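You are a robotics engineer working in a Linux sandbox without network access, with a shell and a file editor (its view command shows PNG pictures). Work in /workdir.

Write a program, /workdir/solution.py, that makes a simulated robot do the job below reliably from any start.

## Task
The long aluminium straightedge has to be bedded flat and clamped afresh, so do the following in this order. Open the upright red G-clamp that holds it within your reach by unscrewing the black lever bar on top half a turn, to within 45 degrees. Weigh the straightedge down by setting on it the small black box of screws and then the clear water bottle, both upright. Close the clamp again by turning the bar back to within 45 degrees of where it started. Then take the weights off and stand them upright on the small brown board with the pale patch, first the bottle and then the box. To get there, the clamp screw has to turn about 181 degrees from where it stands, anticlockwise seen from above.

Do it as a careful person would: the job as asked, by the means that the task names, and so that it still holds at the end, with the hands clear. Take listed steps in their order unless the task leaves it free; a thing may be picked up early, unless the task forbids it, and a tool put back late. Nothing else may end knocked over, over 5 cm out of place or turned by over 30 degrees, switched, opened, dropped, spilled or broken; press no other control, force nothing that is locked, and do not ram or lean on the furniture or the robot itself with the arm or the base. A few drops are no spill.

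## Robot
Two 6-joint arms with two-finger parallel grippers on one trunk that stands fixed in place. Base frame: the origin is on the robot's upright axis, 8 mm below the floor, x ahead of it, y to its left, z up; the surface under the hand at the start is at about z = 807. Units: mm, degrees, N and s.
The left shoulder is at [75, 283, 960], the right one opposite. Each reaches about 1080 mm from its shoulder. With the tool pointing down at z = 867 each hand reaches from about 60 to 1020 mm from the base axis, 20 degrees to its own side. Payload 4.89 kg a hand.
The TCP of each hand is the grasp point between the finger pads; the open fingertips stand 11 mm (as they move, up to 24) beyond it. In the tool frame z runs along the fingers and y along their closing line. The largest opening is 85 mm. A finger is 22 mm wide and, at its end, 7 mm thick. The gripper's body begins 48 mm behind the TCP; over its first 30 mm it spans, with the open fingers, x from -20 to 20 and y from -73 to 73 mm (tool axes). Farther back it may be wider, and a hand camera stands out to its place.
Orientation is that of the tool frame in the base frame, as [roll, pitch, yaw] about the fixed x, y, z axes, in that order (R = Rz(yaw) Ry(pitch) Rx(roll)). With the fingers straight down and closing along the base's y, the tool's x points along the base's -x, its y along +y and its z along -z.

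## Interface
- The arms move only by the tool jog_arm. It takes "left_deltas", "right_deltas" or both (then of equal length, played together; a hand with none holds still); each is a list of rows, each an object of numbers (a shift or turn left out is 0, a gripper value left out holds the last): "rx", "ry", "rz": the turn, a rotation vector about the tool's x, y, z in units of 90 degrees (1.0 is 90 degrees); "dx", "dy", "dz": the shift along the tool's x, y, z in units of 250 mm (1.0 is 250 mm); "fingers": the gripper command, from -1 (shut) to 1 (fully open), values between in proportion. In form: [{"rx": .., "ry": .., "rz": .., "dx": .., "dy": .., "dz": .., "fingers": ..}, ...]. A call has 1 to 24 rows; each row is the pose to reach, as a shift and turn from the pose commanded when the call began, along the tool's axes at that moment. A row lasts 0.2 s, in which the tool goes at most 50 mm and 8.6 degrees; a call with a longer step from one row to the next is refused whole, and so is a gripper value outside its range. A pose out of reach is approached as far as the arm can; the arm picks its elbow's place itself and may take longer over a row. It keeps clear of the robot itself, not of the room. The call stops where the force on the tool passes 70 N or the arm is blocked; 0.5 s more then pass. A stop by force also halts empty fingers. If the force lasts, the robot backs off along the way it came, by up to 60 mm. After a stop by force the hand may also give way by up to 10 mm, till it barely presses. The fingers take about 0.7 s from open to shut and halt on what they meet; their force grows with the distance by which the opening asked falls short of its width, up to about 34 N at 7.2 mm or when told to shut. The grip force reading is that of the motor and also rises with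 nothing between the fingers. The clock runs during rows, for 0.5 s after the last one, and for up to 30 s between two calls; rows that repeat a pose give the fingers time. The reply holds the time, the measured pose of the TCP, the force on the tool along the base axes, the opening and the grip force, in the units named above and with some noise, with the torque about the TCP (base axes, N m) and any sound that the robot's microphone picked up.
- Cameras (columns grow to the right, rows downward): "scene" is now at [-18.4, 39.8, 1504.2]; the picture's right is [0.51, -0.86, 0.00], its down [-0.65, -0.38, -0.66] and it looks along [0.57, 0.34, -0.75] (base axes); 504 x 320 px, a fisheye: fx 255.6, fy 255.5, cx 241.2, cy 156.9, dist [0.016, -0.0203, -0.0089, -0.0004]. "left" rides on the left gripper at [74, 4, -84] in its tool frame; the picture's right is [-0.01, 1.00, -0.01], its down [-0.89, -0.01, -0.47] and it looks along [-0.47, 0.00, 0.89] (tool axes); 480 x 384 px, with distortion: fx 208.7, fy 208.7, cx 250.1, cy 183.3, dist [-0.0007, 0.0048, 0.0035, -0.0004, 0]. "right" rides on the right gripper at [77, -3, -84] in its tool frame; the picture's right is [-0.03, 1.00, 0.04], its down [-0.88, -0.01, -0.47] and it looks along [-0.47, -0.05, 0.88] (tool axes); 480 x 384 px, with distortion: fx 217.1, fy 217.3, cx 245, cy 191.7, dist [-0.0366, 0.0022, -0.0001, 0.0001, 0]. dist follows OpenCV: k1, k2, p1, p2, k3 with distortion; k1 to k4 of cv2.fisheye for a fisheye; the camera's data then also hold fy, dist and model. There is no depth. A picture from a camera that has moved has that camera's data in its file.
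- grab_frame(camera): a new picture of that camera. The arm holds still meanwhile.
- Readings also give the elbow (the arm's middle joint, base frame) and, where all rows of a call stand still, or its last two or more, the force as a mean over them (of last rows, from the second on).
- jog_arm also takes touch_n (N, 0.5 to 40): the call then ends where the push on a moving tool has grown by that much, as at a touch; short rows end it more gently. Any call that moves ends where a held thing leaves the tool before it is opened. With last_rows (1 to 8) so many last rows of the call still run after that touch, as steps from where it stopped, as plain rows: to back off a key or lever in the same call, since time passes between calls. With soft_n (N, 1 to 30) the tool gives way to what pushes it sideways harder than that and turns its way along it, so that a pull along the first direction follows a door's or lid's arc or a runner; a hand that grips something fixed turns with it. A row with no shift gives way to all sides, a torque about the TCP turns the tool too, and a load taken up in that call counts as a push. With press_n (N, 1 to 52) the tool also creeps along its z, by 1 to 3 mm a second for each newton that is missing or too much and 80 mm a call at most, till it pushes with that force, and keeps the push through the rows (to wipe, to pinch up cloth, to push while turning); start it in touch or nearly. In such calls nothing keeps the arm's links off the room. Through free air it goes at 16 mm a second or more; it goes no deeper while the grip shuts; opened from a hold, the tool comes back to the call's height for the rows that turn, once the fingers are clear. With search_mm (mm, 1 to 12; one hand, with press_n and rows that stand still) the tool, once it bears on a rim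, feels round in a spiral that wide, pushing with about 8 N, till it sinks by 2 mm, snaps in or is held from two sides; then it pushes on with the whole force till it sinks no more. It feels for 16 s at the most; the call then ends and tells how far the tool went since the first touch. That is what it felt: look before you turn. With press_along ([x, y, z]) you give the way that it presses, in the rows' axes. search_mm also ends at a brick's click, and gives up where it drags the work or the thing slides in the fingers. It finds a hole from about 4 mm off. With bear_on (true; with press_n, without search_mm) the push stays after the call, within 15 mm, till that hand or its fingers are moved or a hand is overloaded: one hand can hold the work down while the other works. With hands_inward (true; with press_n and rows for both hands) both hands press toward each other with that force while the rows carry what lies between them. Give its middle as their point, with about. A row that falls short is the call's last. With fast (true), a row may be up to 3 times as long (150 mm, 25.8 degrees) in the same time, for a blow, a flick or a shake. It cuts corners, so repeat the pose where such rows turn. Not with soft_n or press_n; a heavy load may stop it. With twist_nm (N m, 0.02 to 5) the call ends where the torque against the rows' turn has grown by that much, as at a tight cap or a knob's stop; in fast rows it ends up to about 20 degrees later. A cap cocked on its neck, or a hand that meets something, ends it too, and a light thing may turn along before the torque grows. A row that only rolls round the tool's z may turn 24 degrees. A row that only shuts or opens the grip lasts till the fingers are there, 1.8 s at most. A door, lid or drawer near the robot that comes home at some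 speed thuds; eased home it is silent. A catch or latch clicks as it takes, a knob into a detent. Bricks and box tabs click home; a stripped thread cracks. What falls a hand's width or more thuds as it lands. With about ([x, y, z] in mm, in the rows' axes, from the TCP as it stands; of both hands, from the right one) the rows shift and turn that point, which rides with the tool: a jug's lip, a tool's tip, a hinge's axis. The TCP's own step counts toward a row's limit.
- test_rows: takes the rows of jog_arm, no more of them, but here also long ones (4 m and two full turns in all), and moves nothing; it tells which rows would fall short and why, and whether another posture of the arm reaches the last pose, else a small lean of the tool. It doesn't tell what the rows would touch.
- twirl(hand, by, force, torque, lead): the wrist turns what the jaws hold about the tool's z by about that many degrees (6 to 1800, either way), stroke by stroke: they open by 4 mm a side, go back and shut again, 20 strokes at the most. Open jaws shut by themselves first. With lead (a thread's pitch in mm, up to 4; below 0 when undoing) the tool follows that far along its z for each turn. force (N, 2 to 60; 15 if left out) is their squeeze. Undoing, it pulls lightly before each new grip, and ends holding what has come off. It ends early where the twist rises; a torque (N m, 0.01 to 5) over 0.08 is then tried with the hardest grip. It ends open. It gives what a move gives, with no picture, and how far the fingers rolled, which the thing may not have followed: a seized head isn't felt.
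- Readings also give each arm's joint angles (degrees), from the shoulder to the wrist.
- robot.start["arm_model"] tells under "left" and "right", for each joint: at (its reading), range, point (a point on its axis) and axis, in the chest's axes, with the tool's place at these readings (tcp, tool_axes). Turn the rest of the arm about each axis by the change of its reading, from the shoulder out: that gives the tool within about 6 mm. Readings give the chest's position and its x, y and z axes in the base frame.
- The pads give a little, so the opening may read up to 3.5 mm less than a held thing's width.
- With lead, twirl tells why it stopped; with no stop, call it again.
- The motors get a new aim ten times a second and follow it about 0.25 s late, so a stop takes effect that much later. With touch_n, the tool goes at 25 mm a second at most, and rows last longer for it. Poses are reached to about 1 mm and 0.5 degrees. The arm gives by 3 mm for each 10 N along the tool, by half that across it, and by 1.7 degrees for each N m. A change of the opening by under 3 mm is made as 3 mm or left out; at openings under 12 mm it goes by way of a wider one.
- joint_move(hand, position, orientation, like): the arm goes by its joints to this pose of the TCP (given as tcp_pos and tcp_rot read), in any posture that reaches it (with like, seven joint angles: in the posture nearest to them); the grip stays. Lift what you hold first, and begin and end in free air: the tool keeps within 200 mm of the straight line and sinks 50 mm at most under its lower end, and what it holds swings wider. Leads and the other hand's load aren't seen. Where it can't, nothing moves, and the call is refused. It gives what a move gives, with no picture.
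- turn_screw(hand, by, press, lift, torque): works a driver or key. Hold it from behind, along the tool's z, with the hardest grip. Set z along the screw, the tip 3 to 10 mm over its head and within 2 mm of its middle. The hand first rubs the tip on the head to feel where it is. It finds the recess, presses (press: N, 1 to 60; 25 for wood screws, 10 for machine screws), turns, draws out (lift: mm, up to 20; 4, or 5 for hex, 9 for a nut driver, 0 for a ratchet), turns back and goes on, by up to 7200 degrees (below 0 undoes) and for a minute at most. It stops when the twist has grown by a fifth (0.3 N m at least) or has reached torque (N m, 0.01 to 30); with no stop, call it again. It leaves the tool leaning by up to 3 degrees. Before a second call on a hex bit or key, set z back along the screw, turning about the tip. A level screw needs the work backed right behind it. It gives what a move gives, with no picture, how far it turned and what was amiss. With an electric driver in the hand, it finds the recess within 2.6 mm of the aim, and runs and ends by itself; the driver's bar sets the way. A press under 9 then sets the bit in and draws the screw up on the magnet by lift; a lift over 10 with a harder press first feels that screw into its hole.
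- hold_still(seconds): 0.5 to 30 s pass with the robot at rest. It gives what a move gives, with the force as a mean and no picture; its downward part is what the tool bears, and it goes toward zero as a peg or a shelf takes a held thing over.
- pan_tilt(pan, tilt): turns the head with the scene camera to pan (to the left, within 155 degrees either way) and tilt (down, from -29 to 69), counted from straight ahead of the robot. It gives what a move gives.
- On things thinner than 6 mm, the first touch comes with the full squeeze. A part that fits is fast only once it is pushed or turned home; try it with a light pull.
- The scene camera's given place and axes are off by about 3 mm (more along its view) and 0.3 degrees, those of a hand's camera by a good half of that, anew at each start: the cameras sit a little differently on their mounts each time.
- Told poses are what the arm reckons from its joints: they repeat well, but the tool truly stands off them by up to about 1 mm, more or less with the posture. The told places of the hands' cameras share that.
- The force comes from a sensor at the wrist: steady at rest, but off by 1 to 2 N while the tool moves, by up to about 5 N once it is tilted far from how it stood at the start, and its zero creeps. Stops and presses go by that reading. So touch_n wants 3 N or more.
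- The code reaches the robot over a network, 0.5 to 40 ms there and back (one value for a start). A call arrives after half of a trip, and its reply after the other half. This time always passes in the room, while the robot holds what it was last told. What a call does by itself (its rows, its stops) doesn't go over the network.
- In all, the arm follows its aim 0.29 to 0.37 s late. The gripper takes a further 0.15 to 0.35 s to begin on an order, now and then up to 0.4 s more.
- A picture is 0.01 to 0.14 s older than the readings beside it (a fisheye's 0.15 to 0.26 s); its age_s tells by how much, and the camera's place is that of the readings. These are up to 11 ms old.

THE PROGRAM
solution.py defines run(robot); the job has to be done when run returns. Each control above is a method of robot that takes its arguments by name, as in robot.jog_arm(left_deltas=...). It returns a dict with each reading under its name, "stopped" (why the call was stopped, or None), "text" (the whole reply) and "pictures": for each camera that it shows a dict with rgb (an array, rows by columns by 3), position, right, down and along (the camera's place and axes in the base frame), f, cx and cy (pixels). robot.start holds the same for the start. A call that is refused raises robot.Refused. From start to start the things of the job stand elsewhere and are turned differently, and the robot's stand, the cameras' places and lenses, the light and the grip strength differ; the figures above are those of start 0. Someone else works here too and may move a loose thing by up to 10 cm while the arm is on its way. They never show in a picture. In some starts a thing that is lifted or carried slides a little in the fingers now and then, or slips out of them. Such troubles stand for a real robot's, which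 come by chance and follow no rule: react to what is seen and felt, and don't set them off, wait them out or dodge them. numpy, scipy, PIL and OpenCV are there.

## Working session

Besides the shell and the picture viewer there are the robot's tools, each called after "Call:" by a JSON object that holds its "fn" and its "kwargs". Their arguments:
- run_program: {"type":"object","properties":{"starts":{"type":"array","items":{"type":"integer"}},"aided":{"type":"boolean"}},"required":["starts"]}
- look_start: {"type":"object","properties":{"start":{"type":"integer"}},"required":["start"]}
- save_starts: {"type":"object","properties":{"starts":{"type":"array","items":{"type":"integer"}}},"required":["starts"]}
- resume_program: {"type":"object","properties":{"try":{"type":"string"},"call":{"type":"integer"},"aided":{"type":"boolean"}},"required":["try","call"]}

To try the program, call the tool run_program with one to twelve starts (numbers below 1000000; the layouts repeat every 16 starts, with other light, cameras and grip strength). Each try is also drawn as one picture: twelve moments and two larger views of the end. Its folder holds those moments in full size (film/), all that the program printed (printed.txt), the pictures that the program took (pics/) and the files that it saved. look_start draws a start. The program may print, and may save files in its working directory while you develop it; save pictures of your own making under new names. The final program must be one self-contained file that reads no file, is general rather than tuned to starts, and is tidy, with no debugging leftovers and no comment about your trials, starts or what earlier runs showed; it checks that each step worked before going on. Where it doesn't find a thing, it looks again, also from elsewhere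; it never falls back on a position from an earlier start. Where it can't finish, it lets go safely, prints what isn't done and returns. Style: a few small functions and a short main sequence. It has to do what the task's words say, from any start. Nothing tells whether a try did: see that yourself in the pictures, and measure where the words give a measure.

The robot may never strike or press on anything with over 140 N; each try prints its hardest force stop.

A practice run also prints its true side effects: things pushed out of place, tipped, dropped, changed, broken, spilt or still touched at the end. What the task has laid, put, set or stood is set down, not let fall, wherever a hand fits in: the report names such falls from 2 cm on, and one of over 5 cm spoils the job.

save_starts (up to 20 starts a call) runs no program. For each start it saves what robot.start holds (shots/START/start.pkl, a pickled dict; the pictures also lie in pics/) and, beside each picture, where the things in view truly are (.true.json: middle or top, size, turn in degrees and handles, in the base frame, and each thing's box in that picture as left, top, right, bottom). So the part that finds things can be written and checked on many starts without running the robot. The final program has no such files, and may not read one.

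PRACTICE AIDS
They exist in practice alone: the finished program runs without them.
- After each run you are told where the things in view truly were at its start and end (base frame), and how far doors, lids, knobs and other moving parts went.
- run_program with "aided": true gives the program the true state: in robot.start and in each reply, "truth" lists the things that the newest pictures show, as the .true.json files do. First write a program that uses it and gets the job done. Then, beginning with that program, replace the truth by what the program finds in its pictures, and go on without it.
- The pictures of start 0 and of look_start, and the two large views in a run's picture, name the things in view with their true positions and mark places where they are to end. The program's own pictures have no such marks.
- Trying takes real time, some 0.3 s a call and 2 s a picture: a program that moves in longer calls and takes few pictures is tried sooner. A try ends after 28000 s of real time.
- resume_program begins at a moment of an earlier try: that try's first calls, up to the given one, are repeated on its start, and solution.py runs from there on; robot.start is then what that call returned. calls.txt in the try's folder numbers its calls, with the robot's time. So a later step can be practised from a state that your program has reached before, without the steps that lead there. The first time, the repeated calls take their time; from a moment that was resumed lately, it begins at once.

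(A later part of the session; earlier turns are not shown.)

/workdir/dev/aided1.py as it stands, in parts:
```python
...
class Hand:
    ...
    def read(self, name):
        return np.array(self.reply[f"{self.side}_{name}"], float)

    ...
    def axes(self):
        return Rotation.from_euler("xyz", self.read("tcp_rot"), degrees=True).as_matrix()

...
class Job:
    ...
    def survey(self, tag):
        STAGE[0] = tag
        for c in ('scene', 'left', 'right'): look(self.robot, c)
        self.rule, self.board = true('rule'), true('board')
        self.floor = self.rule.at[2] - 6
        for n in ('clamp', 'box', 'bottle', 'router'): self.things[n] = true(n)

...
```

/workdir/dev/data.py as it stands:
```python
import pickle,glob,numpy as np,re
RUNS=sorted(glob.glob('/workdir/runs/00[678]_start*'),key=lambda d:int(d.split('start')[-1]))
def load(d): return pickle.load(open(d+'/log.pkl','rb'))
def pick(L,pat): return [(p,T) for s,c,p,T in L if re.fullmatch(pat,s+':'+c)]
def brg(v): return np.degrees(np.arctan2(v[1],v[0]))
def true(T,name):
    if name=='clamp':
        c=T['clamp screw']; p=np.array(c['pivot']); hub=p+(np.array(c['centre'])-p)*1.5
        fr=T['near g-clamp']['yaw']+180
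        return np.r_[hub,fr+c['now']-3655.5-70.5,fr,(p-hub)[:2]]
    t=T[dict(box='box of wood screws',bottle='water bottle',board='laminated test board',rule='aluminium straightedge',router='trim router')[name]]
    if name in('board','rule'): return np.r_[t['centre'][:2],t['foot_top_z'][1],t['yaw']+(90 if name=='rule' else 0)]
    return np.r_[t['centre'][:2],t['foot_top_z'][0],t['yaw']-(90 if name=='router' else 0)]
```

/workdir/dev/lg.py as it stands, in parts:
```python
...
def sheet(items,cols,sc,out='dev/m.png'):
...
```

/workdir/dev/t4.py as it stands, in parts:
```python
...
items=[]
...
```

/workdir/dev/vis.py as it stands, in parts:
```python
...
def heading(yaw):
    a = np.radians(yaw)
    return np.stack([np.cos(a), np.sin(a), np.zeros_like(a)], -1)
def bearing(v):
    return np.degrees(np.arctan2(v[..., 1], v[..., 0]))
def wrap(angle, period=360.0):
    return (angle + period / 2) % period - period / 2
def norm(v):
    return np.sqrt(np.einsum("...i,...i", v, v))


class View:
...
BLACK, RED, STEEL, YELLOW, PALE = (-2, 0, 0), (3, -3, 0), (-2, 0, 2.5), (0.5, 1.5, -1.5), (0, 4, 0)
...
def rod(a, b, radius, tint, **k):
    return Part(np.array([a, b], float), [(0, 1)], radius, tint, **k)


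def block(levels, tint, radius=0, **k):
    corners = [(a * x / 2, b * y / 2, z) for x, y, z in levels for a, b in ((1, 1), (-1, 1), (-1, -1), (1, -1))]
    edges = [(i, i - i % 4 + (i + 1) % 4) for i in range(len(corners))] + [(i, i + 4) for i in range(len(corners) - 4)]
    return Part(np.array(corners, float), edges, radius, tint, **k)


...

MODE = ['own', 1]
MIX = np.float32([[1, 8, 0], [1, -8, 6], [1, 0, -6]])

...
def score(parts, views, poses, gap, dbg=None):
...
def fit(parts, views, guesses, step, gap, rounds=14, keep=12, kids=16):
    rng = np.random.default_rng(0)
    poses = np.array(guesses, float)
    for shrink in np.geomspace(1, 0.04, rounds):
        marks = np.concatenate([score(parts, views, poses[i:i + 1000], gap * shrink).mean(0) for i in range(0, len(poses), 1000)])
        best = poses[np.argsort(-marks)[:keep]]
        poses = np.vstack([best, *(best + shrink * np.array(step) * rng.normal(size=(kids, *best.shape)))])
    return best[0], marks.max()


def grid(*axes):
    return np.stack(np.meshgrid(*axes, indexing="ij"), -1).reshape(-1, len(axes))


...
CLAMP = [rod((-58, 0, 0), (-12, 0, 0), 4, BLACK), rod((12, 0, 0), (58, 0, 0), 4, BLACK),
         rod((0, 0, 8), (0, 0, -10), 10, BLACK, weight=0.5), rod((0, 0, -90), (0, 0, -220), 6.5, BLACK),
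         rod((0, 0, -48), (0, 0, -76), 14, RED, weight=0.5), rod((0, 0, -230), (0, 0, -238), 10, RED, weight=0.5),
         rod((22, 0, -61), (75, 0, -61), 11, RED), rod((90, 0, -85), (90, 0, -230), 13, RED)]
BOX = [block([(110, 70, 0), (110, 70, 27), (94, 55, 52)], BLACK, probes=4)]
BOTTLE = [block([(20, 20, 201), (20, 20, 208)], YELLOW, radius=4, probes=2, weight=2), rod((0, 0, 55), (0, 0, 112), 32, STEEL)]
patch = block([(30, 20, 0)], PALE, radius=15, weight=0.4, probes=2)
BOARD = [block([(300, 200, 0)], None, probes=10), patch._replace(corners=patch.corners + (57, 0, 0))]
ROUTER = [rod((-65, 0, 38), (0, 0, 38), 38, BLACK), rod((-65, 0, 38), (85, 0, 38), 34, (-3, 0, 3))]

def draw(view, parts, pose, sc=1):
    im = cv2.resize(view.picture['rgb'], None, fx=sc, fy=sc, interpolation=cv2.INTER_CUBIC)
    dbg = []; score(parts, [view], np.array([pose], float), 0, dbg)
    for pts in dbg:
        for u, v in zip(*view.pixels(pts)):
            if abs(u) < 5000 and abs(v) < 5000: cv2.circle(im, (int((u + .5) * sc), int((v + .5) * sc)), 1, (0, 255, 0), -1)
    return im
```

View /workdir/dev/m.png

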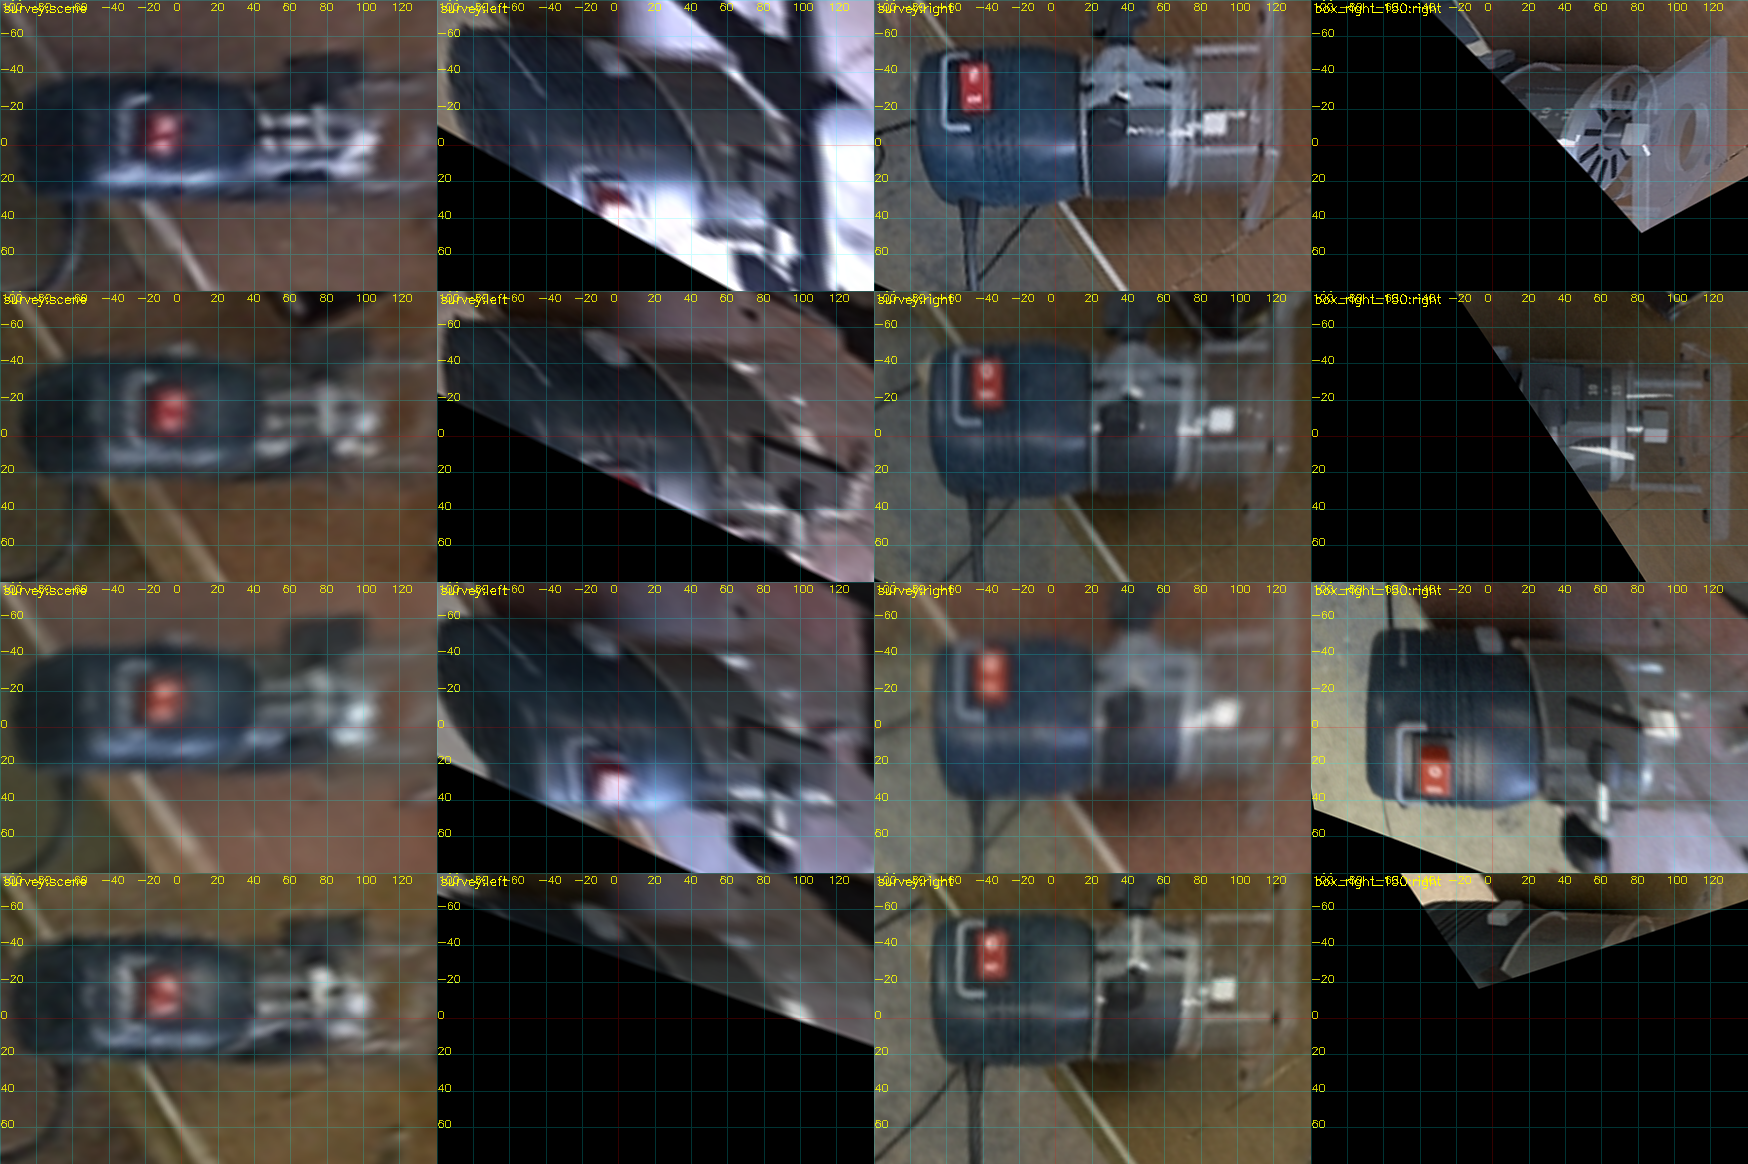

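```bash
cd /workdir && python - <<'E'
s=open('dev/vis.py').read()
s=s.replace("MODE = ['own', 1]","MODE = ['deep', 1]").replace("np.float32([[1, 8, 0], [1, -8, 6], [1, 0, -6]])","np.float32([[2, 12, 0], [2, -12, 6], [2, 0, -6]])").replace("radius=15, weight=0.4","radius=13, weight=0.3")
s=s.replace("ROUTER = [rod((-65, 0, 38), (0, 0, 38), 38, BLACK), rod((-65, 0, 38), (85, 0, 38), 34, (-3, 0, 3))]","sw = block([(14, 24, 75)], (2, -1, -1), probes=2)\nROUTER = [sw._replace(corners=sw.corners + (-38, 0, 0)), rod((-55, 0, 38), (15, 0, 38), 36, BLACK), rod((-55, 0, 38), (75, 0, 38), 33, STEEL, weight=2)]")
open('dev/vis.py','w').write(s)
E
cat > dev/t7.py <<'E'
import sys,time; sys.path.insert(0,'dev')
from data import *; from vis import *; import vis; from lg import sheet
np.set_printoptions(suppress=True,precision=2,linewidth=200)
R=np.arange; res=[]; items=[]
if len(sys.argv)>1: exec(sys.argv[1])
for d in RUNS:
  L=load(d)
  for p,T in pick(L,'box_(right|left)_(70|set):.*'):
    t=true(T,'box'); V=[View(p)]
    r,s=fit(BOX,V,t+grid(R(-43,44,10),R(-43,44,10),0,R(-82,90,20)),[5,5,0,8],10)
    e=r-t; res.append([e[:3]@heading(t[3]),e[:3]@heading(t[3]+90),wrap(e[3],180),s]); items.append((d[-7:]+str(np.array(res[-1])),draw(V[0],BOX,r)))
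res=np.array(res); print(sys.argv[1:],len(res),'\n min',res.min(0),'\n rms',np.sqrt((res**2).mean(0)),'\n p90',np.percentile(abs(res),90,axis=0),'\n max',res.max(0))
if len(sys.argv)==1: sheet([items[i] for i in np.argsort(-(abs(res[:,1])+abs(res[:,2])/2+abs(res[:,0])/2))[:8]],4,1)
E
export OMP_NUM_THREADS=1 OPENBLAS_NUM_THREADS=1; python dev/t4.py router > /tmp/a.txt & python dev/t7.py; wait; cat /tmp/a.txt
```

```text
[] 72 
 min [-14.16  -9.01  -8.28   0.35] 
 rms [4.16 3.84 1.35 0.51] 
 p90 [7.02 5.92 1.58 0.59] 
 max [11.48  9.92  2.78  0.64]
_start0 router 0.47 [0.52 0.27 0.62] [1.9 7.8 3.  2.5] 0.4s
_start1 router 0.44 [0.67 0.13 0.52] [-4.6 11.2  3.   2.4] 0.4s
_start2 router 0.46 [0.67 0.15 0.56] [ 2.7  6.4  3.  -0.3] 0.4s
_start3 router 0.39 [0.44 0.19 0.53] [9.5 4.3 3.  3.1] 0.4s
_start4 router 0.35 [0.54 0.05 0.47] [ 3.7  5.3  3.  -0.4] 0.4s
_start5 router 0.44 [0.59 0.23 0.52] [ 5.7  7.8  3.  -1.1] 0.4s
_start6 router 0.38 [0.45 0.19 0.51] [-3.9 11.2  3.   0.8] 0.4s
_start7 router 0.36 [0.64 0.19 0.24] [-3.1 14.2  3.   1.8] 0.4s
_start8 router 0.46 [0.50 0.44 0.44] [-0.5 11.1  3.  -1. ] 0.4s
_start9 router 0.29 [0.27 0.23 0.35] [259.3 136.9   3.  125.5] 0.4s
start10 router 0.43 [0.59 0.32 0.39] [-1.3 11.5  3.   2.5] 0.4s
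start11 router 0.49 [0.55 0.45 0.47] [-3.  12.9  4.   2.3] 0.4s
start12 router 0.40 [0.50 0.28 0.42] [ 2.5 12.1  3.  -0.1] 0.4s
start13 router 0.28 [0.32 0.15 0.38] [ 223.9  -12.8    3.  -133.5] 0.4s
start14 router 0.41 [0.58 0.11 0.55] [ 1.5 16.   4.   0.7] 0.4s
start15 router 0.43 [0.46 0.40 0.44] [-3.1 12.   3.   1.6] 0.4s
start17 0.0s
start28 router 0.38 [0.50 0.12 0.52] [ 5.7  8.2  3.  -0.4] 0.4s
```

View /workdir/dev/m.png

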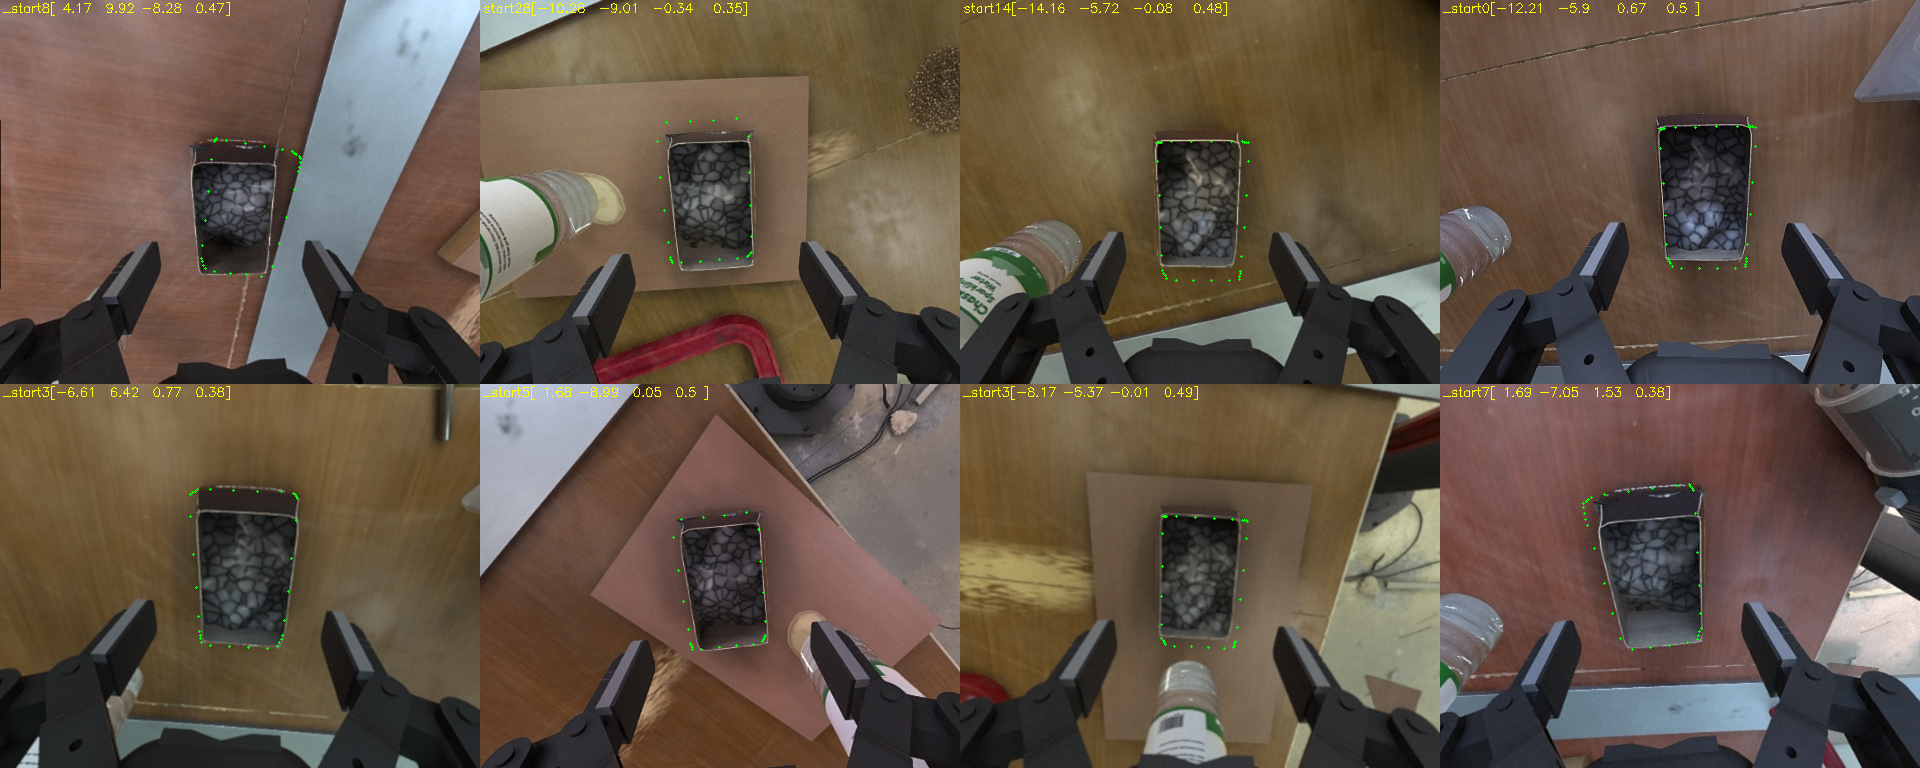

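```bash
cd /workdir && cat > dev/t8.py <<'E'
import sys,time; sys.path.insert(0,'dev')
from data import *; from vis import *; import vis; from lg import sheet
np.set_printoptions(suppress=True,precision=2,linewidth=200)
D=[]
for d in RUNS[::2]:
  L=load(d)
  for p,T in pick(L,'(box_(right|left)_(70|150):.*|clamp-?1:left|bottle_left_260:left|survey4?:right|survey[45]:left)'):
    D.append([View(p),true(T,'box')])
x=np.array([108,66,107,65,27,94,54,52.])
mk=lambda x:[block([(x[0],x[1],0),(x[2],x[3],x[4]),(x[5],x[6],x[7])],(-2.5,0,1),probes=6)]
for it in range(3):
    P=[fit(mk(x),[v],[t],[2,2,0,1],3,rounds=6,keep=4)[0] for v,t in D]
    f=lambda x:np.mean([score(mk(x),[v],p[None],1.5)[0,0] for (v,t),p in zip(D,P)])
    for i in range(8):
        c=[x+np.eye(8)[i]*s for s in (-3,-1,0,1,3)]; x=max(c,key=f)
    print(x,f(x))
E
export OMP_NUM_THREADS=1 OPENBLAS_NUM_THREADS=1; python dev/t8.py
```

```text
[107.  65. 107.  65.  27.  93.  54.  52.] 0.5565244777535276
[107.  64. 107.  65.  27.  93.  54.  52.] 0.5584645481461701
[107.  63. 107.  65.  27.  93.  54.  52.] 0.5590623454061128
```

```bash
cd /workdir && sed -i 's/gap \* shrink).mean(0)/max(gap * shrink, GMIN[0])).mean(0)/; s/^MODE = /GMIN = [0]\nMODE = /' dev/vis.py
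export OMP_NUM_THREADS=1 OPENBLAS_NUM_THREADS=1; S='[(107,64,0),(107,64,27),(93,53,52)]'; printf '%s\n' "BOX[0]=block($S,(-2,0,0))" "BOX[0]=block($S,(-3,0,1.5))" "BOX[0]=block($S,(-3,0,1.5));GMIN[0]=2.5" "BOX[0]=block($S,(-4,0,2));GMIN[0]=2.5" "BOX[0]=block($S,(-4,1,1));GMIN[0]=3.5"  "BOX[0]=block($S,(-4,1,1));GMIN[0]=2.5;BOX.append(block([(92,52,52)],(-2,0,0),weight=.5))" | xargs -d'\n' -P2 -n1 python dev/t7.py
```

```text
['BOX[0]=block([(107,64,0),(107,64,27),(93,53,52)],(-3,0,1.5))'] 72 
 min [-12.82  -6.2   -0.73   0.46] 
 rms [3.57 2.59 0.8  0.65] 
 p90 [5.76 3.8  1.24 0.73] 
 max [7.18 5.03 2.5  0.88]
['BOX[0]=block([(107,64,0),(107,64,27),(93,53,52)],(-2,0,0))'] 72 
 min [-12.97  -6.2   -1.18   0.38] 
 rms [3.34 2.62 0.76 0.71] 
 p90 [4.6  4.08 1.21 0.82] 
 max [7.17 4.77 2.12 0.95]
['BOX[0]=block([(107,64,0),(107,64,27),(93,53,52)],(-3,0,1.5));GMIN[0]=2.5'] 72 
 min [-12.31  -5.76  -2.61   0.66] 
 rms [3.32 2.57 1.1  0.8 ] 
 p90 [4.9  3.68 1.98 0.87] 
 max [5.23 5.43 3.09 0.93]
['BOX[0]=block([(107,64,0),(107,64,27),(93,53,52)],(-4,0,2));GMIN[0]=2.5'] 72 
 min [-9.69 -5.74 -2.6   0.73] 
 rms [2.73 2.58 1.11 0.88] 
 p90 [4.2  3.83 1.83 0.93] 
 max [5.23 5.34 2.69 0.97]
['BOX[0]=block([(107,64,0),(107,64,27),(93,53,52)],(-4,1,1));GMIN[0]=3.5'] 72 
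 min [-11.34  -6.29  -3.32   0.74] 
 rms [3.34 2.92 1.14 0.9 ] 
 p90 [4.74 4.88 1.94 0.94] 
 max [4.97 6.19 3.48 0.97]
['BOX[0]=block([(107,64,0),(107,64,27),(93,53,52)],(-4,1,1));GMIN[0]=2.5;BOX.append(block([(92,52,52)],(-2,0,0),weight=.5))'] 72 
 min [-4.85 -5.46 -2.28  0.67] 
 rms [2.53 2.28 0.75 0.85] 
 p90 [3.76 3.37 1.17 0.91] 
 max [8.92 4.7  2.2  0.96]
```

```bash
cd /workdir && cat > dev/t9.py <<'E'
import sys,time; sys.path.insert(0,'dev')
from data import *; from vis import *; import vis
np.set_printoptions(suppress=True,precision=1,linewidth=200)
R=np.arange; res=[]
BOX[0]=block([(107,64,0),(107,64,27),(93,53,52)],(-4,0,2));GMIN[0]=2.;BOX.append(block([(92,52,52)],(-2,0,0),weight=.5))
for d in RUNS:
  L=load(d); out=d[-7:]
  for side in('right','left'):
   out+=' | '
   for p,T in pick(L,'box_%s_(70|set):.*'%side)[:2]:
    t=true(T,'box'); V=[View(p)]
    r,s=fit(BOX,V,t+grid(R(-13,14,10),R(-13,14,10),0,R(-22,30,20)),[5,5,0,8],10)
    e=r-t; sg=np.sign(V[0].axes[0]@heading(t[3]+90))
    out+=' cam %+.1f (sg %+d)'%(e[:3]@V[0].axes[0],sg); res.append([e[:3]@heading(t[3]),e[:3]@heading(t[3]+90)])
  print(out)
print(np.mean(res,0),np.std(res,0))
E
python dev/t9.py
```

```text
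_start0 |  cam +1.6 (sg -1) cam +1.7 (sg -1) |  cam +0.3 (sg -1) cam +0.4 (sg -1)
_start1 |  cam -0.1 (sg -1) cam -0.6 (sg -1) |  cam -3.2 (sg -1) cam -1.5 (sg -1)
_start2 |  cam +0.3 (sg +1) cam -0.5 (sg +1) |  cam -0.8 (sg +1) cam -1.0 (sg +1)
_start3 |  cam -3.2 (sg -1) cam -5.0 (sg -1) |  cam +0.3 (sg -1) cam +1.3 (sg -1)
_start4 |  cam -1.6 (sg +1) cam -1.9 (sg +1) |  cam -0.9 (sg +1) cam -0.8 (sg +1)
_start5 |  cam -1.8 (sg +1) cam -2.1 (sg +1) |  cam -3.7 (sg +1) cam -4.7 (sg +1)
_start6 |  cam -1.5 (sg -1) cam -1.7 (sg -1) |  cam -1.1 (sg -1) cam -1.4 (sg -1)
_start7 |  cam -2.8 (sg +1) cam -2.4 (sg +1) |  cam -0.8 (sg +1) cam -1.2 (sg +1)
_start8 |  cam -1.7 (sg +1) cam -1.7 (sg +1) |  cam -1.5 (sg +1) cam -1.6 (sg +1)
_start9 |  cam -2.7 (sg -1) cam -3.4 (sg -1) |  cam -2.1 (sg -1) cam -1.4 (sg -1)
start10 |  cam -2.5 (sg +1) cam -2.8 (sg +1) |  cam -3.4 (sg +1) cam -3.1 (sg +1)
start11 |  cam -1.6 (sg +1) cam -1.6 (sg +1) |  cam -2.0 (sg +1) cam -2.4 (sg +1)
start12 |  cam -1.0 (sg +1) cam -1.6 (sg +1) |  cam -2.5 (sg +1) cam -3.0 (sg +1)
start13 |  cam -0.4 (sg -1) cam -0.6 (sg -1) |  cam -3.6 (sg -1) cam -2.8 (sg -1)
start14 |  cam +1.3 (sg -1) cam +1.1 (sg -1) |  cam +0.4 (sg -1) cam +0.3 (sg -1)
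start15 |  cam -1.9 (sg +1) cam -2.4 (sg +1) |  cam -3.3 (sg +1) cam -3.2 (sg +1)
start17 |  | 
start28 |  cam -2.8 (sg +1) cam -2.1 (sg +1) |  cam -5.6 (sg +1) cam -4.4 (sg +1)
[ 0.6 -0.9] [2.3 2.1]
```

```bash
cd /workdir && cat > dev/t10.py <<'E'
import sys,time; sys.path.insert(0,'dev')
from data import *; from vis import *; import vis
from collections import defaultdict
np.set_printoptions(suppress=True,precision=2,linewidth=200)
BOX[0]=block([(107,64,0),(107,64,27),(93,53,52)],(-2,0,1))
res=defaultdict(list)
for d in RUNS:
  L=load(d)
  for pat,name,M in [('survey:scene','clamp',CLAMP),('survey:left','clamp',CLAMP),('survey:right','clamp',CLAMP),('clamp1:left','clamp',CLAMP[:3]),('clampnear1:left','clamp',CLAMP[:3]),('survey:right','box',BOX),('survey:right','bottle',BOTTLE),('bottle_right_85:right','bottle',BOTTLE),('bottle_left_85:left','bottle',BOTTLE[:1])]:
   for p,T in pick(L,pat)[:1]:
    t=true(T,name); v=View(dict(p)); best=[]
    for du in np.arange(-7,7.1,.5):
      for dv in np.arange(-7,7.1,1):
        v.picture['cx']=p['cx']+du; v.picture['cy']=p['cy']+dv
        best.append((score(M,[v],t[None],0)[0,0],du,dv))
    res[pat,name].append([*max(best)[1:],norm(t[:3]-v.at)/p['f']])
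for k,v in res.items(): print(k,np.mean(v,0),np.std(v,0))
E
python dev/t10.py
```

```text
('survey:scene', 'clamp') [-0.81 -0.22  2.77] [0.94 0.79 0.14]
('survey:left', 'clamp') [-1.08 -0.94  2.22] [1.04 0.7  0.27]
('survey:right', 'clamp') [-1.03  0.28  2.67] [1.23 0.93 0.25]
('clamp1:left', 'clamp') [-1.79 -0.94  0.86] [1.52 1.35 0.06]
('clampnear1:left', 'clamp') [-2.29  4.35  0.7 ] [1.56 1.68 0.05]
('survey:right', 'box') [-0.61  0.44  3.1 ] [0.91 0.76 0.37]
('survey:right', 'bottle') [-0.81  0.72  3.67] [0.75 0.73 0.42]
('bottle_right_85:right', 'bottle') [-1.53  6.47  1.11] [2.55 0.85 0.1 ]
('bottle_left_85:left', 'bottle') [-1.56  6.06  1.12] [2.22 1.47 0.08]
```

```bash
cd /workdir && cat > dev/t11.py <<'E'
import sys,time; sys.path.insert(0,'dev')
from data import *; from vis import *; import vis
np.set_printoptions(suppress=True,precision=1,linewidth=200)
R=np.arange
for d in RUNS:
  L=load(d); out=d[-7:]
  for s in ('1','-1'):
    P=pick(L,'clampheld%s:left'%s)
    if not P: continue
    a,b=P[0],P[-1]
    hand=(int(s)*(bearing(np.array(b[0]['right']))-bearing(np.array(a[0]['right']))))%360
    t=true(b[1],'clamp')
    r,sc=fit(CLAMP,[View(b[0])],t+grid(0,0,0,R(-32,31,6),R(-32,31,6),0,0),[1,1,0,3,3,3,3],4)
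    out+=' | lost %.0f swivel %+.0f  ingrip err %s %.2f'%(hand-abs(b[1]['clamp screw']['now']-a[1]['clamp screw']['now']),t[4]-true(a[1],'clamp')[4],(r-t)[3:5],sc)
  print(out)
E
python dev/t11.py; sed -n '12,75p' runs/007_start5/log.txt | cut -c1-150
```

```text
_start0 | lost 29 swivel +10  ingrip err [1.1 1. ] 0.66 | lost 42 swivel -22  ingrip err [-17.9   2.5] 0.57
_start1 | lost 30 swivel +11  ingrip err [ 0.8 -0.4] 0.59 | lost 27 swivel -5  ingrip err [0.  1.5] 0.62
_start2 | lost 11 swivel +10  ingrip err [0.7 2.2] 0.64 | lost 44 swivel -22  ingrip err [0.4 1.2] 0.61
_start3 | lost 10 swivel +10  ingrip err [-0.7 -0.4] 0.62 | lost 27 swivel -5  ingrip err [-0.4  0.4] 0.60
_start4 | lost 29 swivel +10  ingrip err [-0.8 -0.9] 0.60 | lost 44 swivel -23  ingrip err [-15.1   2.2] 0.55
_start5 | lost 11 swivel +11  ingrip err [-0.6  0.1] 0.64 | lost 26 swivel -5  ingrip err [1.1 1. ] 0.60
_start6 | lost 11 swivel +9  ingrip err [-0.3 -0.2] 0.63 | lost 27 swivel -4  ingrip err [0.6 0.7] 0.56
_start7 | lost 30 swivel +11  ingrip err [ 0.6 -0.2] 0.58 | lost 45 swivel -24  ingrip err [-28.2   1.9] 0.48
_start8 | lost 11 swivel +10  ingrip err [-0.3  3. ] 0.58 | lost 28 swivel -4  ingrip err [-0.1  0.5] 0.55
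_start9 | lost 31 swivel +10  ingrip err [0.8 1.3] 0.64 | lost 29 swivel -5  ingrip err [1.2 2.2] 0.55
start10 | lost 11 swivel +11  ingrip err [-0.4 -0.8] 0.64 | lost 45 swivel -23  ingrip err [0.9 1.1] 0.60
start11 | lost 11 swivel +10  ingrip err [0.  3.7] 0.57 | lost 27 swivel -5  ingrip err [1.  0.4] 0.59
start12 | lost 30 swivel +11  ingrip err [-1.3  0.1] 0.60 | lost 28 swivel -5  ingrip err [-0.2  2.3] 0.63
start13 | lost 30 swivel +10  ingrip err [ 0.1 -0.6] 0.61 | lost 29 swivel -4  ingrip err [-0.8  0.7] 0.60
start14 | lost 11 swivel +10  ingrip err [0.8 1.4] 0.54 | lost 44 swivel -22  ingrip err [0.6 2. ] 0.61
start15 | lost 11 swivel +11  ingrip err [-0.9  1.1] 0.66 | lost 44 swivel -24  ingrip err [1.  2.1] 0.60
start17
start28 | lost 11 swivel +10  ingrip err [-0.3  1.4] 0.54 | lost 44 swivel -23  ingrip err [ 0.  -0.2] 0.61
 26.0 l [ 530.   38. 1056. -102.   -0.] w17.7 g41 F[ 2.  -0.3 -0.2]  [679, -229, 833] 5 0 | [851, -137, 913] 119 0 | [604, 311, 816] -82 0
 27.4 l [ 530.   38. 1056.  -82.   -0.] w17.7 g42 F[-1.4  1.7  0.2]  [679, -229, 833] 5 0 | [851, -137, 913] 119 0 | [604, 311, 816] -82 0
 28.9 l [ 529.   38. 1056.  -62.   -0.] w17.7 g41 F[-2.   2.  -0.5]  [679, -229, 833] 5 0 | [851, -137, 913] 119 0 | [604, 311, 816] -82 0
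 30.3 l [ 529.   38. 1056.  -42.    0.] w17.7 g42 F[-1.9  1.2 -0.3]  [679, -229, 833] 5 0 | [851, -137, 913] 119 0 | [604, 311, 816] -82 0
 31.7 l [ 529.   39. 1056.  -22.    0.] w17.7 g42 F[-1.6  1.6 -0.1]  [679, -229, 833] 5 0 | [851, -137, 913] 119 0 | [604, 311, 816] -82 0
 33.2 l [ 530.   39. 1056.   -2.   -0.] w17.7 g42 F[-2.1  1.   0. ]  [679, -229, 833] 5 0 | [851, -137, 913] 119 0 | [604, 311, 816] -82 0
 34.6 l [ 530.   38. 1056.   18.   -0.] w17.7 g42 F[-1.4  0.5  0.1]  [679, -229, 833] 5 0 | [851, -137, 913] 119 0 | [604, 311, 816] -82 0
 36.0 l [ 529.   38. 1056.   38.    0.] w17.7 g42 F[-1.5  0.1  0.4]  [679, -229, 833] 5 0 | [851, -137, 913] 119 0 | [604, 311, 816] -82 0
 37.5 l [ 529.   38. 1056.   58.    0.] w17.7 g42 F[-1.6  0.3 -0.4]  [679, -229, 833] 5 0 | [851, -137, 913] 119 0 | [604, 311, 816] -82 0
 38.9 l [ 529.   38. 1056.   70.   -0.] w17.7 g42 F[-1.7  1.2 -0.9]  [679, -229, 833] 5 0 | [851, -137, 913] 119 0 | [604, 311, 816] -82 0
 40.3 l [ 529.   38. 1056.   71.    0.] w49.6 g0 F[-0.4 -0.4 -0.3]  [679, -229, 833] 5 0 | [851, -137, 913] 119 0 | [604, 311, 816] -82 0
 41.8 l [ 529.   37. 1141.   71.    0.] w49.6 g0 F[-0.5  0.4  0.1]  [679, -229, 833] 5 0 | [851, -137, 913] 119 0 | [604, 311, 816] -82 0
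 43.2 l [ 529.   37. 1141.   71.    0.] w85.3 g0 F[-0.5  0.4  0.1]  [679, -229, 833] 5 0 | [851, -137, 913] 119 0 | [604, 311, 816] -82 0
route 1 114.86987233126189
 47.8 l [ 471.  401. 1229.  -20.   18.] w85.3 g0 F[-0.3  0.1  0.1]  [679, -229, 833] 5 0 | [851, -137, 913] 119 0 | [604, 311, 816] -82 0
PLAN box right 13.02612925236273 [ 679. -229.  834.    5.    0.] [710.  38. 839.   1.   0.] room 13.71367207486145
route 1 137.47887155772796
 51.3 r [ 678. -228.  983.    5.    0.] w85.3 g0 F[ 0.  -0.5  0.1]  [679, -229, 833] 5 0 | [851, -137, 913] 119 0 | [604, 311, 816] -82 0
route 1 79.72975656161336
 52.8 r [ 679. -229.  904.    5.   -0.] w85.3 g0 F[0.1 0.2 0.3]  [679, -229, 833] 5 0 | [851, -137, 913] 119 0 | [604, 311, 816] -82 0
 54.2 r [ 679. -229.  905.    5.   -0.] w85.3 g0 F[0.  0.  0.5]  [679, -229, 833] 5 0 | [851, -137, 913] 119 0 | [604, 311, 816] -82 0
 58.5 r [ 680. -228.  833.    5.    0.] w85.3 g0 F[0.2 0.1 0.5]  [679, -229, 833] 5 0 | [851, -137, 913] 119 0 | [604, 311, 816] -82 0
 60.5 r [ 680. -229.  834.    5.    0.] w70.0 g40 F[-1.3 -1.3  2.5]  [679, -229, 833] 5 0 | [851, -137, 913] 119 0 | [604, 311, 816] -82 0
 63.4 r [ 679. -228.  865.    5.   -0.] w65.3 g39 F[-0.4 -0.1 -4.1]  [678, -229, 833] 5 0 | [851, -137, 913] 119 0 | [604, 311, 816] -82 0
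 64.5 r [ 680. -224.  865.    5.   -0.] w65.3 g39 F[ 0.6  0.2 -3.8] stopped in row 2 (right hand): the force on the tool changed by as much as was ask
LOST box
 65.8 r [ 680. -224.  865.    5.   -0.] w85.3 g0 F[-0.3  0.   0.4]  [679, -225, 833] 5 0 | [851, -137, 913] 119 0 | [604, 311, 816] -82 0
 68.2 r [ 680. -225.  954.    5.    0.] w85.3 g0 F[-0.4  0.  -0.6]  [679, -225, 833] 5 0 | [851, -137, 913] 119 0 | [604, 311, 816] -82 0
route 1 125.65219717728439
 71.7 r [ 470. -401. 1230.   35.   28.] w85.3 g0 F[0.4 0.7 0.7]  [679, -225, 833] 5 0 | [851, -137, 913] 119 0 | [604, 311, 816] -82 0
PLAN box right 15.788953227553547 [ 679. -225.  834.    5.    0.] [710.  38. 839.   1.   0.] room 16.49337040114068
route 1 136.7096657959223
 75.2 r [ 678. -224.  984.    5.   -0.] w85.3 g0 F[-0.6 -0.2  0.1]  [679, -225, 833] 5 0 | [851, -137, 913] 119 0 | [604, 311, 816] -82 0
route 1 79.72975656161336
 76.6 r [ 679. -225.  904.    5.   -0.] w85.3 g0 F[-0.1 -0.1  0.5]  [679, -225, 833] 5 0 | [851, -137, 913] 119 0 | [604, 311, 816] -82 0
 78.1 r [ 679. -225.  904.    5.   -0.] w85.3 g0 F[ 0.3 -0.2  0. ]  [679, -225, 833] 5 0 | [851, -137, 913] 119 0 | [604, 311, 816] -82 0
 82.3 r [ 679. -225.  834.    5.   -0.] w85.3 g0 F[-0.4  0.   0.9]  [679, -225, 833] 5 0 | [851, -137, 913] 119 0 | [604, 311, 816] -82 0
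 84.6 r [ 679. -224.  835.    5.   -0.] w69.7 g41 F[-2.  -0.1  4.9]  [678, -225, 833] 5 0 | [851, -137, 913] 119 0 | [604, 311, 816] -82 0
 86.8 r [ 678. -225.  864.    5.   -0.] w69.7 g40 F[ 0.  -0.2 -5.9]  [678, -225, 862] 5 0 | [851, -137, 913] 119 0 | [604, 311, 816] -82 0
 90.4 r [ 687. -159.  866.    4.    0.] w69.7 g40 F[ 0.  -0.6 -5. ]  [687, -159, 864] 3 0 | [851, -137, 913] 119 0 | [604, 311, 816] -82 0
 94.0 r [694. -94. 865.   3.  -0.] w69.7 g39 F[-0.3 -0.5 -5.2]  [694, -94, 863] 3 0 | [851, -137, 913] 119 0 | [604, 311, 816] -82 0
 97.6 r [702. -28. 864.   2.  -0.] w69.7 g39 F[ 0.  -0.3 -5. ]  [702, -28, 863] 2 0 | [851, -137, 913] 119 0 | [604, 311, 816] -82 0
101.2 r [710.  38. 866.   1.   0.] w69.7 g40 F[-0.1 -0.6 -5. ]  [710, 38, 864] 1 0 | [851, -137, 913] 119 0 | [604, 311, 816] -82 0
105.0 r [711.  39. 848.   1.   0.] w69.7 g40 F[-0.1  0.1 -4.4]  [711, 38, 846] 1 0 | [851, -137, 913] 119 0 | [604, 311, 816] -82 0
107.6 r [710.  39. 840.   1.   0.] w69.7 g40 F[-0.2 -0.5 -4.6] stopped in row 10 (right hand): the force on the tool changed by as much as was asked; 
108.8 r [710.  39. 840.   1.   0.] w85.3 g0 F[ 0.  -0.3  0. ]  [710, 39, 839] 0 0 | [851, -137, 913] 119 0 | [604, 311, 816] -82 0
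111.3 r [710.  39. 931.   1.  -0.] w85.3 g0 F[-0.2  0.  -0.3]  [710, 39, 839] 0 0 | [851, -137, 913] 119 0 | [604, 311, 816] -82 0
PLAN bottle right 39.599217001448686 [ 848. -138.  929.   20.   55.] [865.  39. 935.  40.  55.] room 40.0
route 1 49.53841435951453
114.7 r [ 647. -210. 1078.   20.   55.] w85.3 g0 F[-0.3  1.3  0. ]  [710, 39, 839] 0 0 | [851, -137, 913] 119 0 | [604, 311, 816] -82 0
route 1 114.30099123616412
116.4 r [ 725. -182. 1021.   19.   55.] w85.3 g0 F[-0.9  0.7  0.9]  [710, 39, 839] 0 0 | [851, -137, 913] 119 0 | [604, 311, 816] -82 0
route 1 81.75270828061906
117.8 r [ 782. -162.  977.   20.   55.] w85.3 g0 F[-0.5  1.1  0.6]  [710, 39, 839] 0 0 | [851, -137, 913] 119 0 | [604, 311, 816] -82 0
119.3 r [ 794. -157.  970.   19.   55.] w85.3 g0 F[-0.7  0.8  0.8]  [710, 39, 839] 0 0 | [851, -137, 913] 119 0 | [604, 311, 816] -82 0
123.5 r [ 848. -138.  929.   19.   55.] w85.3 g0 F[-0.8  0.9  0.4]  [710, 39, 839] 0 0 | [851, -137, 913] 119 0 | [604, 311, 816] -82 0
125.6 r [ 848. -138.  930.   20.   55.] w54.7 g41 F[-1.8  0.8  3.4]  [710, 39, 839] 0 0 | [852, -137, 913] 119 0 | [604, 311, 816] -82 0
128.4 r [ 849. -138.  960.   20.   55.] w54.7 g38 F[ 0.   1.3 -4.2]  [710, 39, 839] 0 0 | [853, -137, 941] 120 1 | [604, 311, 816] -82 0
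131.1 r [852. -94. 960.  25.  55.] w54.1 g36 F[-0.4  0.8 -3.6]  [710, 39, 839] 0 0 | [855, -93, 940] 129 1 | [604, 311, 816] -82 0
133.7 r [857. -49. 962.  29.  55.] w54.1 g36 F[-0.2  0.8 -3.6]  [710, 39, 839] 0 0 | [859, -48, 942] 134 1 | [604, 311, 816] -82 0
136.4 r [861.  -5. 961.  35.  55.] w54.1 g36 F[-0.3  1.1 -3.6]  [710, 39, 839] 0 0 | [863, -4, 941] 139 1 | [604, 311, 816] -82 0
139.0 r [865.  40. 961.  40.  55.] w54.1 g36 F[-0.2  0.8 -3.3]  [710, 39, 839] 0 0 | [867, 41, 941] 144 1 | [604, 311, 816] -82 0
142.8 r [866.  39. 944.  40.  55.] w54.1 g36 F[ 0.1  1.  -3.2]  [710, 39, 839] 0 0 | [868, 41, 923] 144 1 | [604, 311, 816] -82 0
145.0 r [866.  39. 940.  40.  55.] w54.1 g36 F[ 0.1  1.3 -0.9] stopped in row 8 (right hand): the force on the tool changed by as much as was asked; t
```

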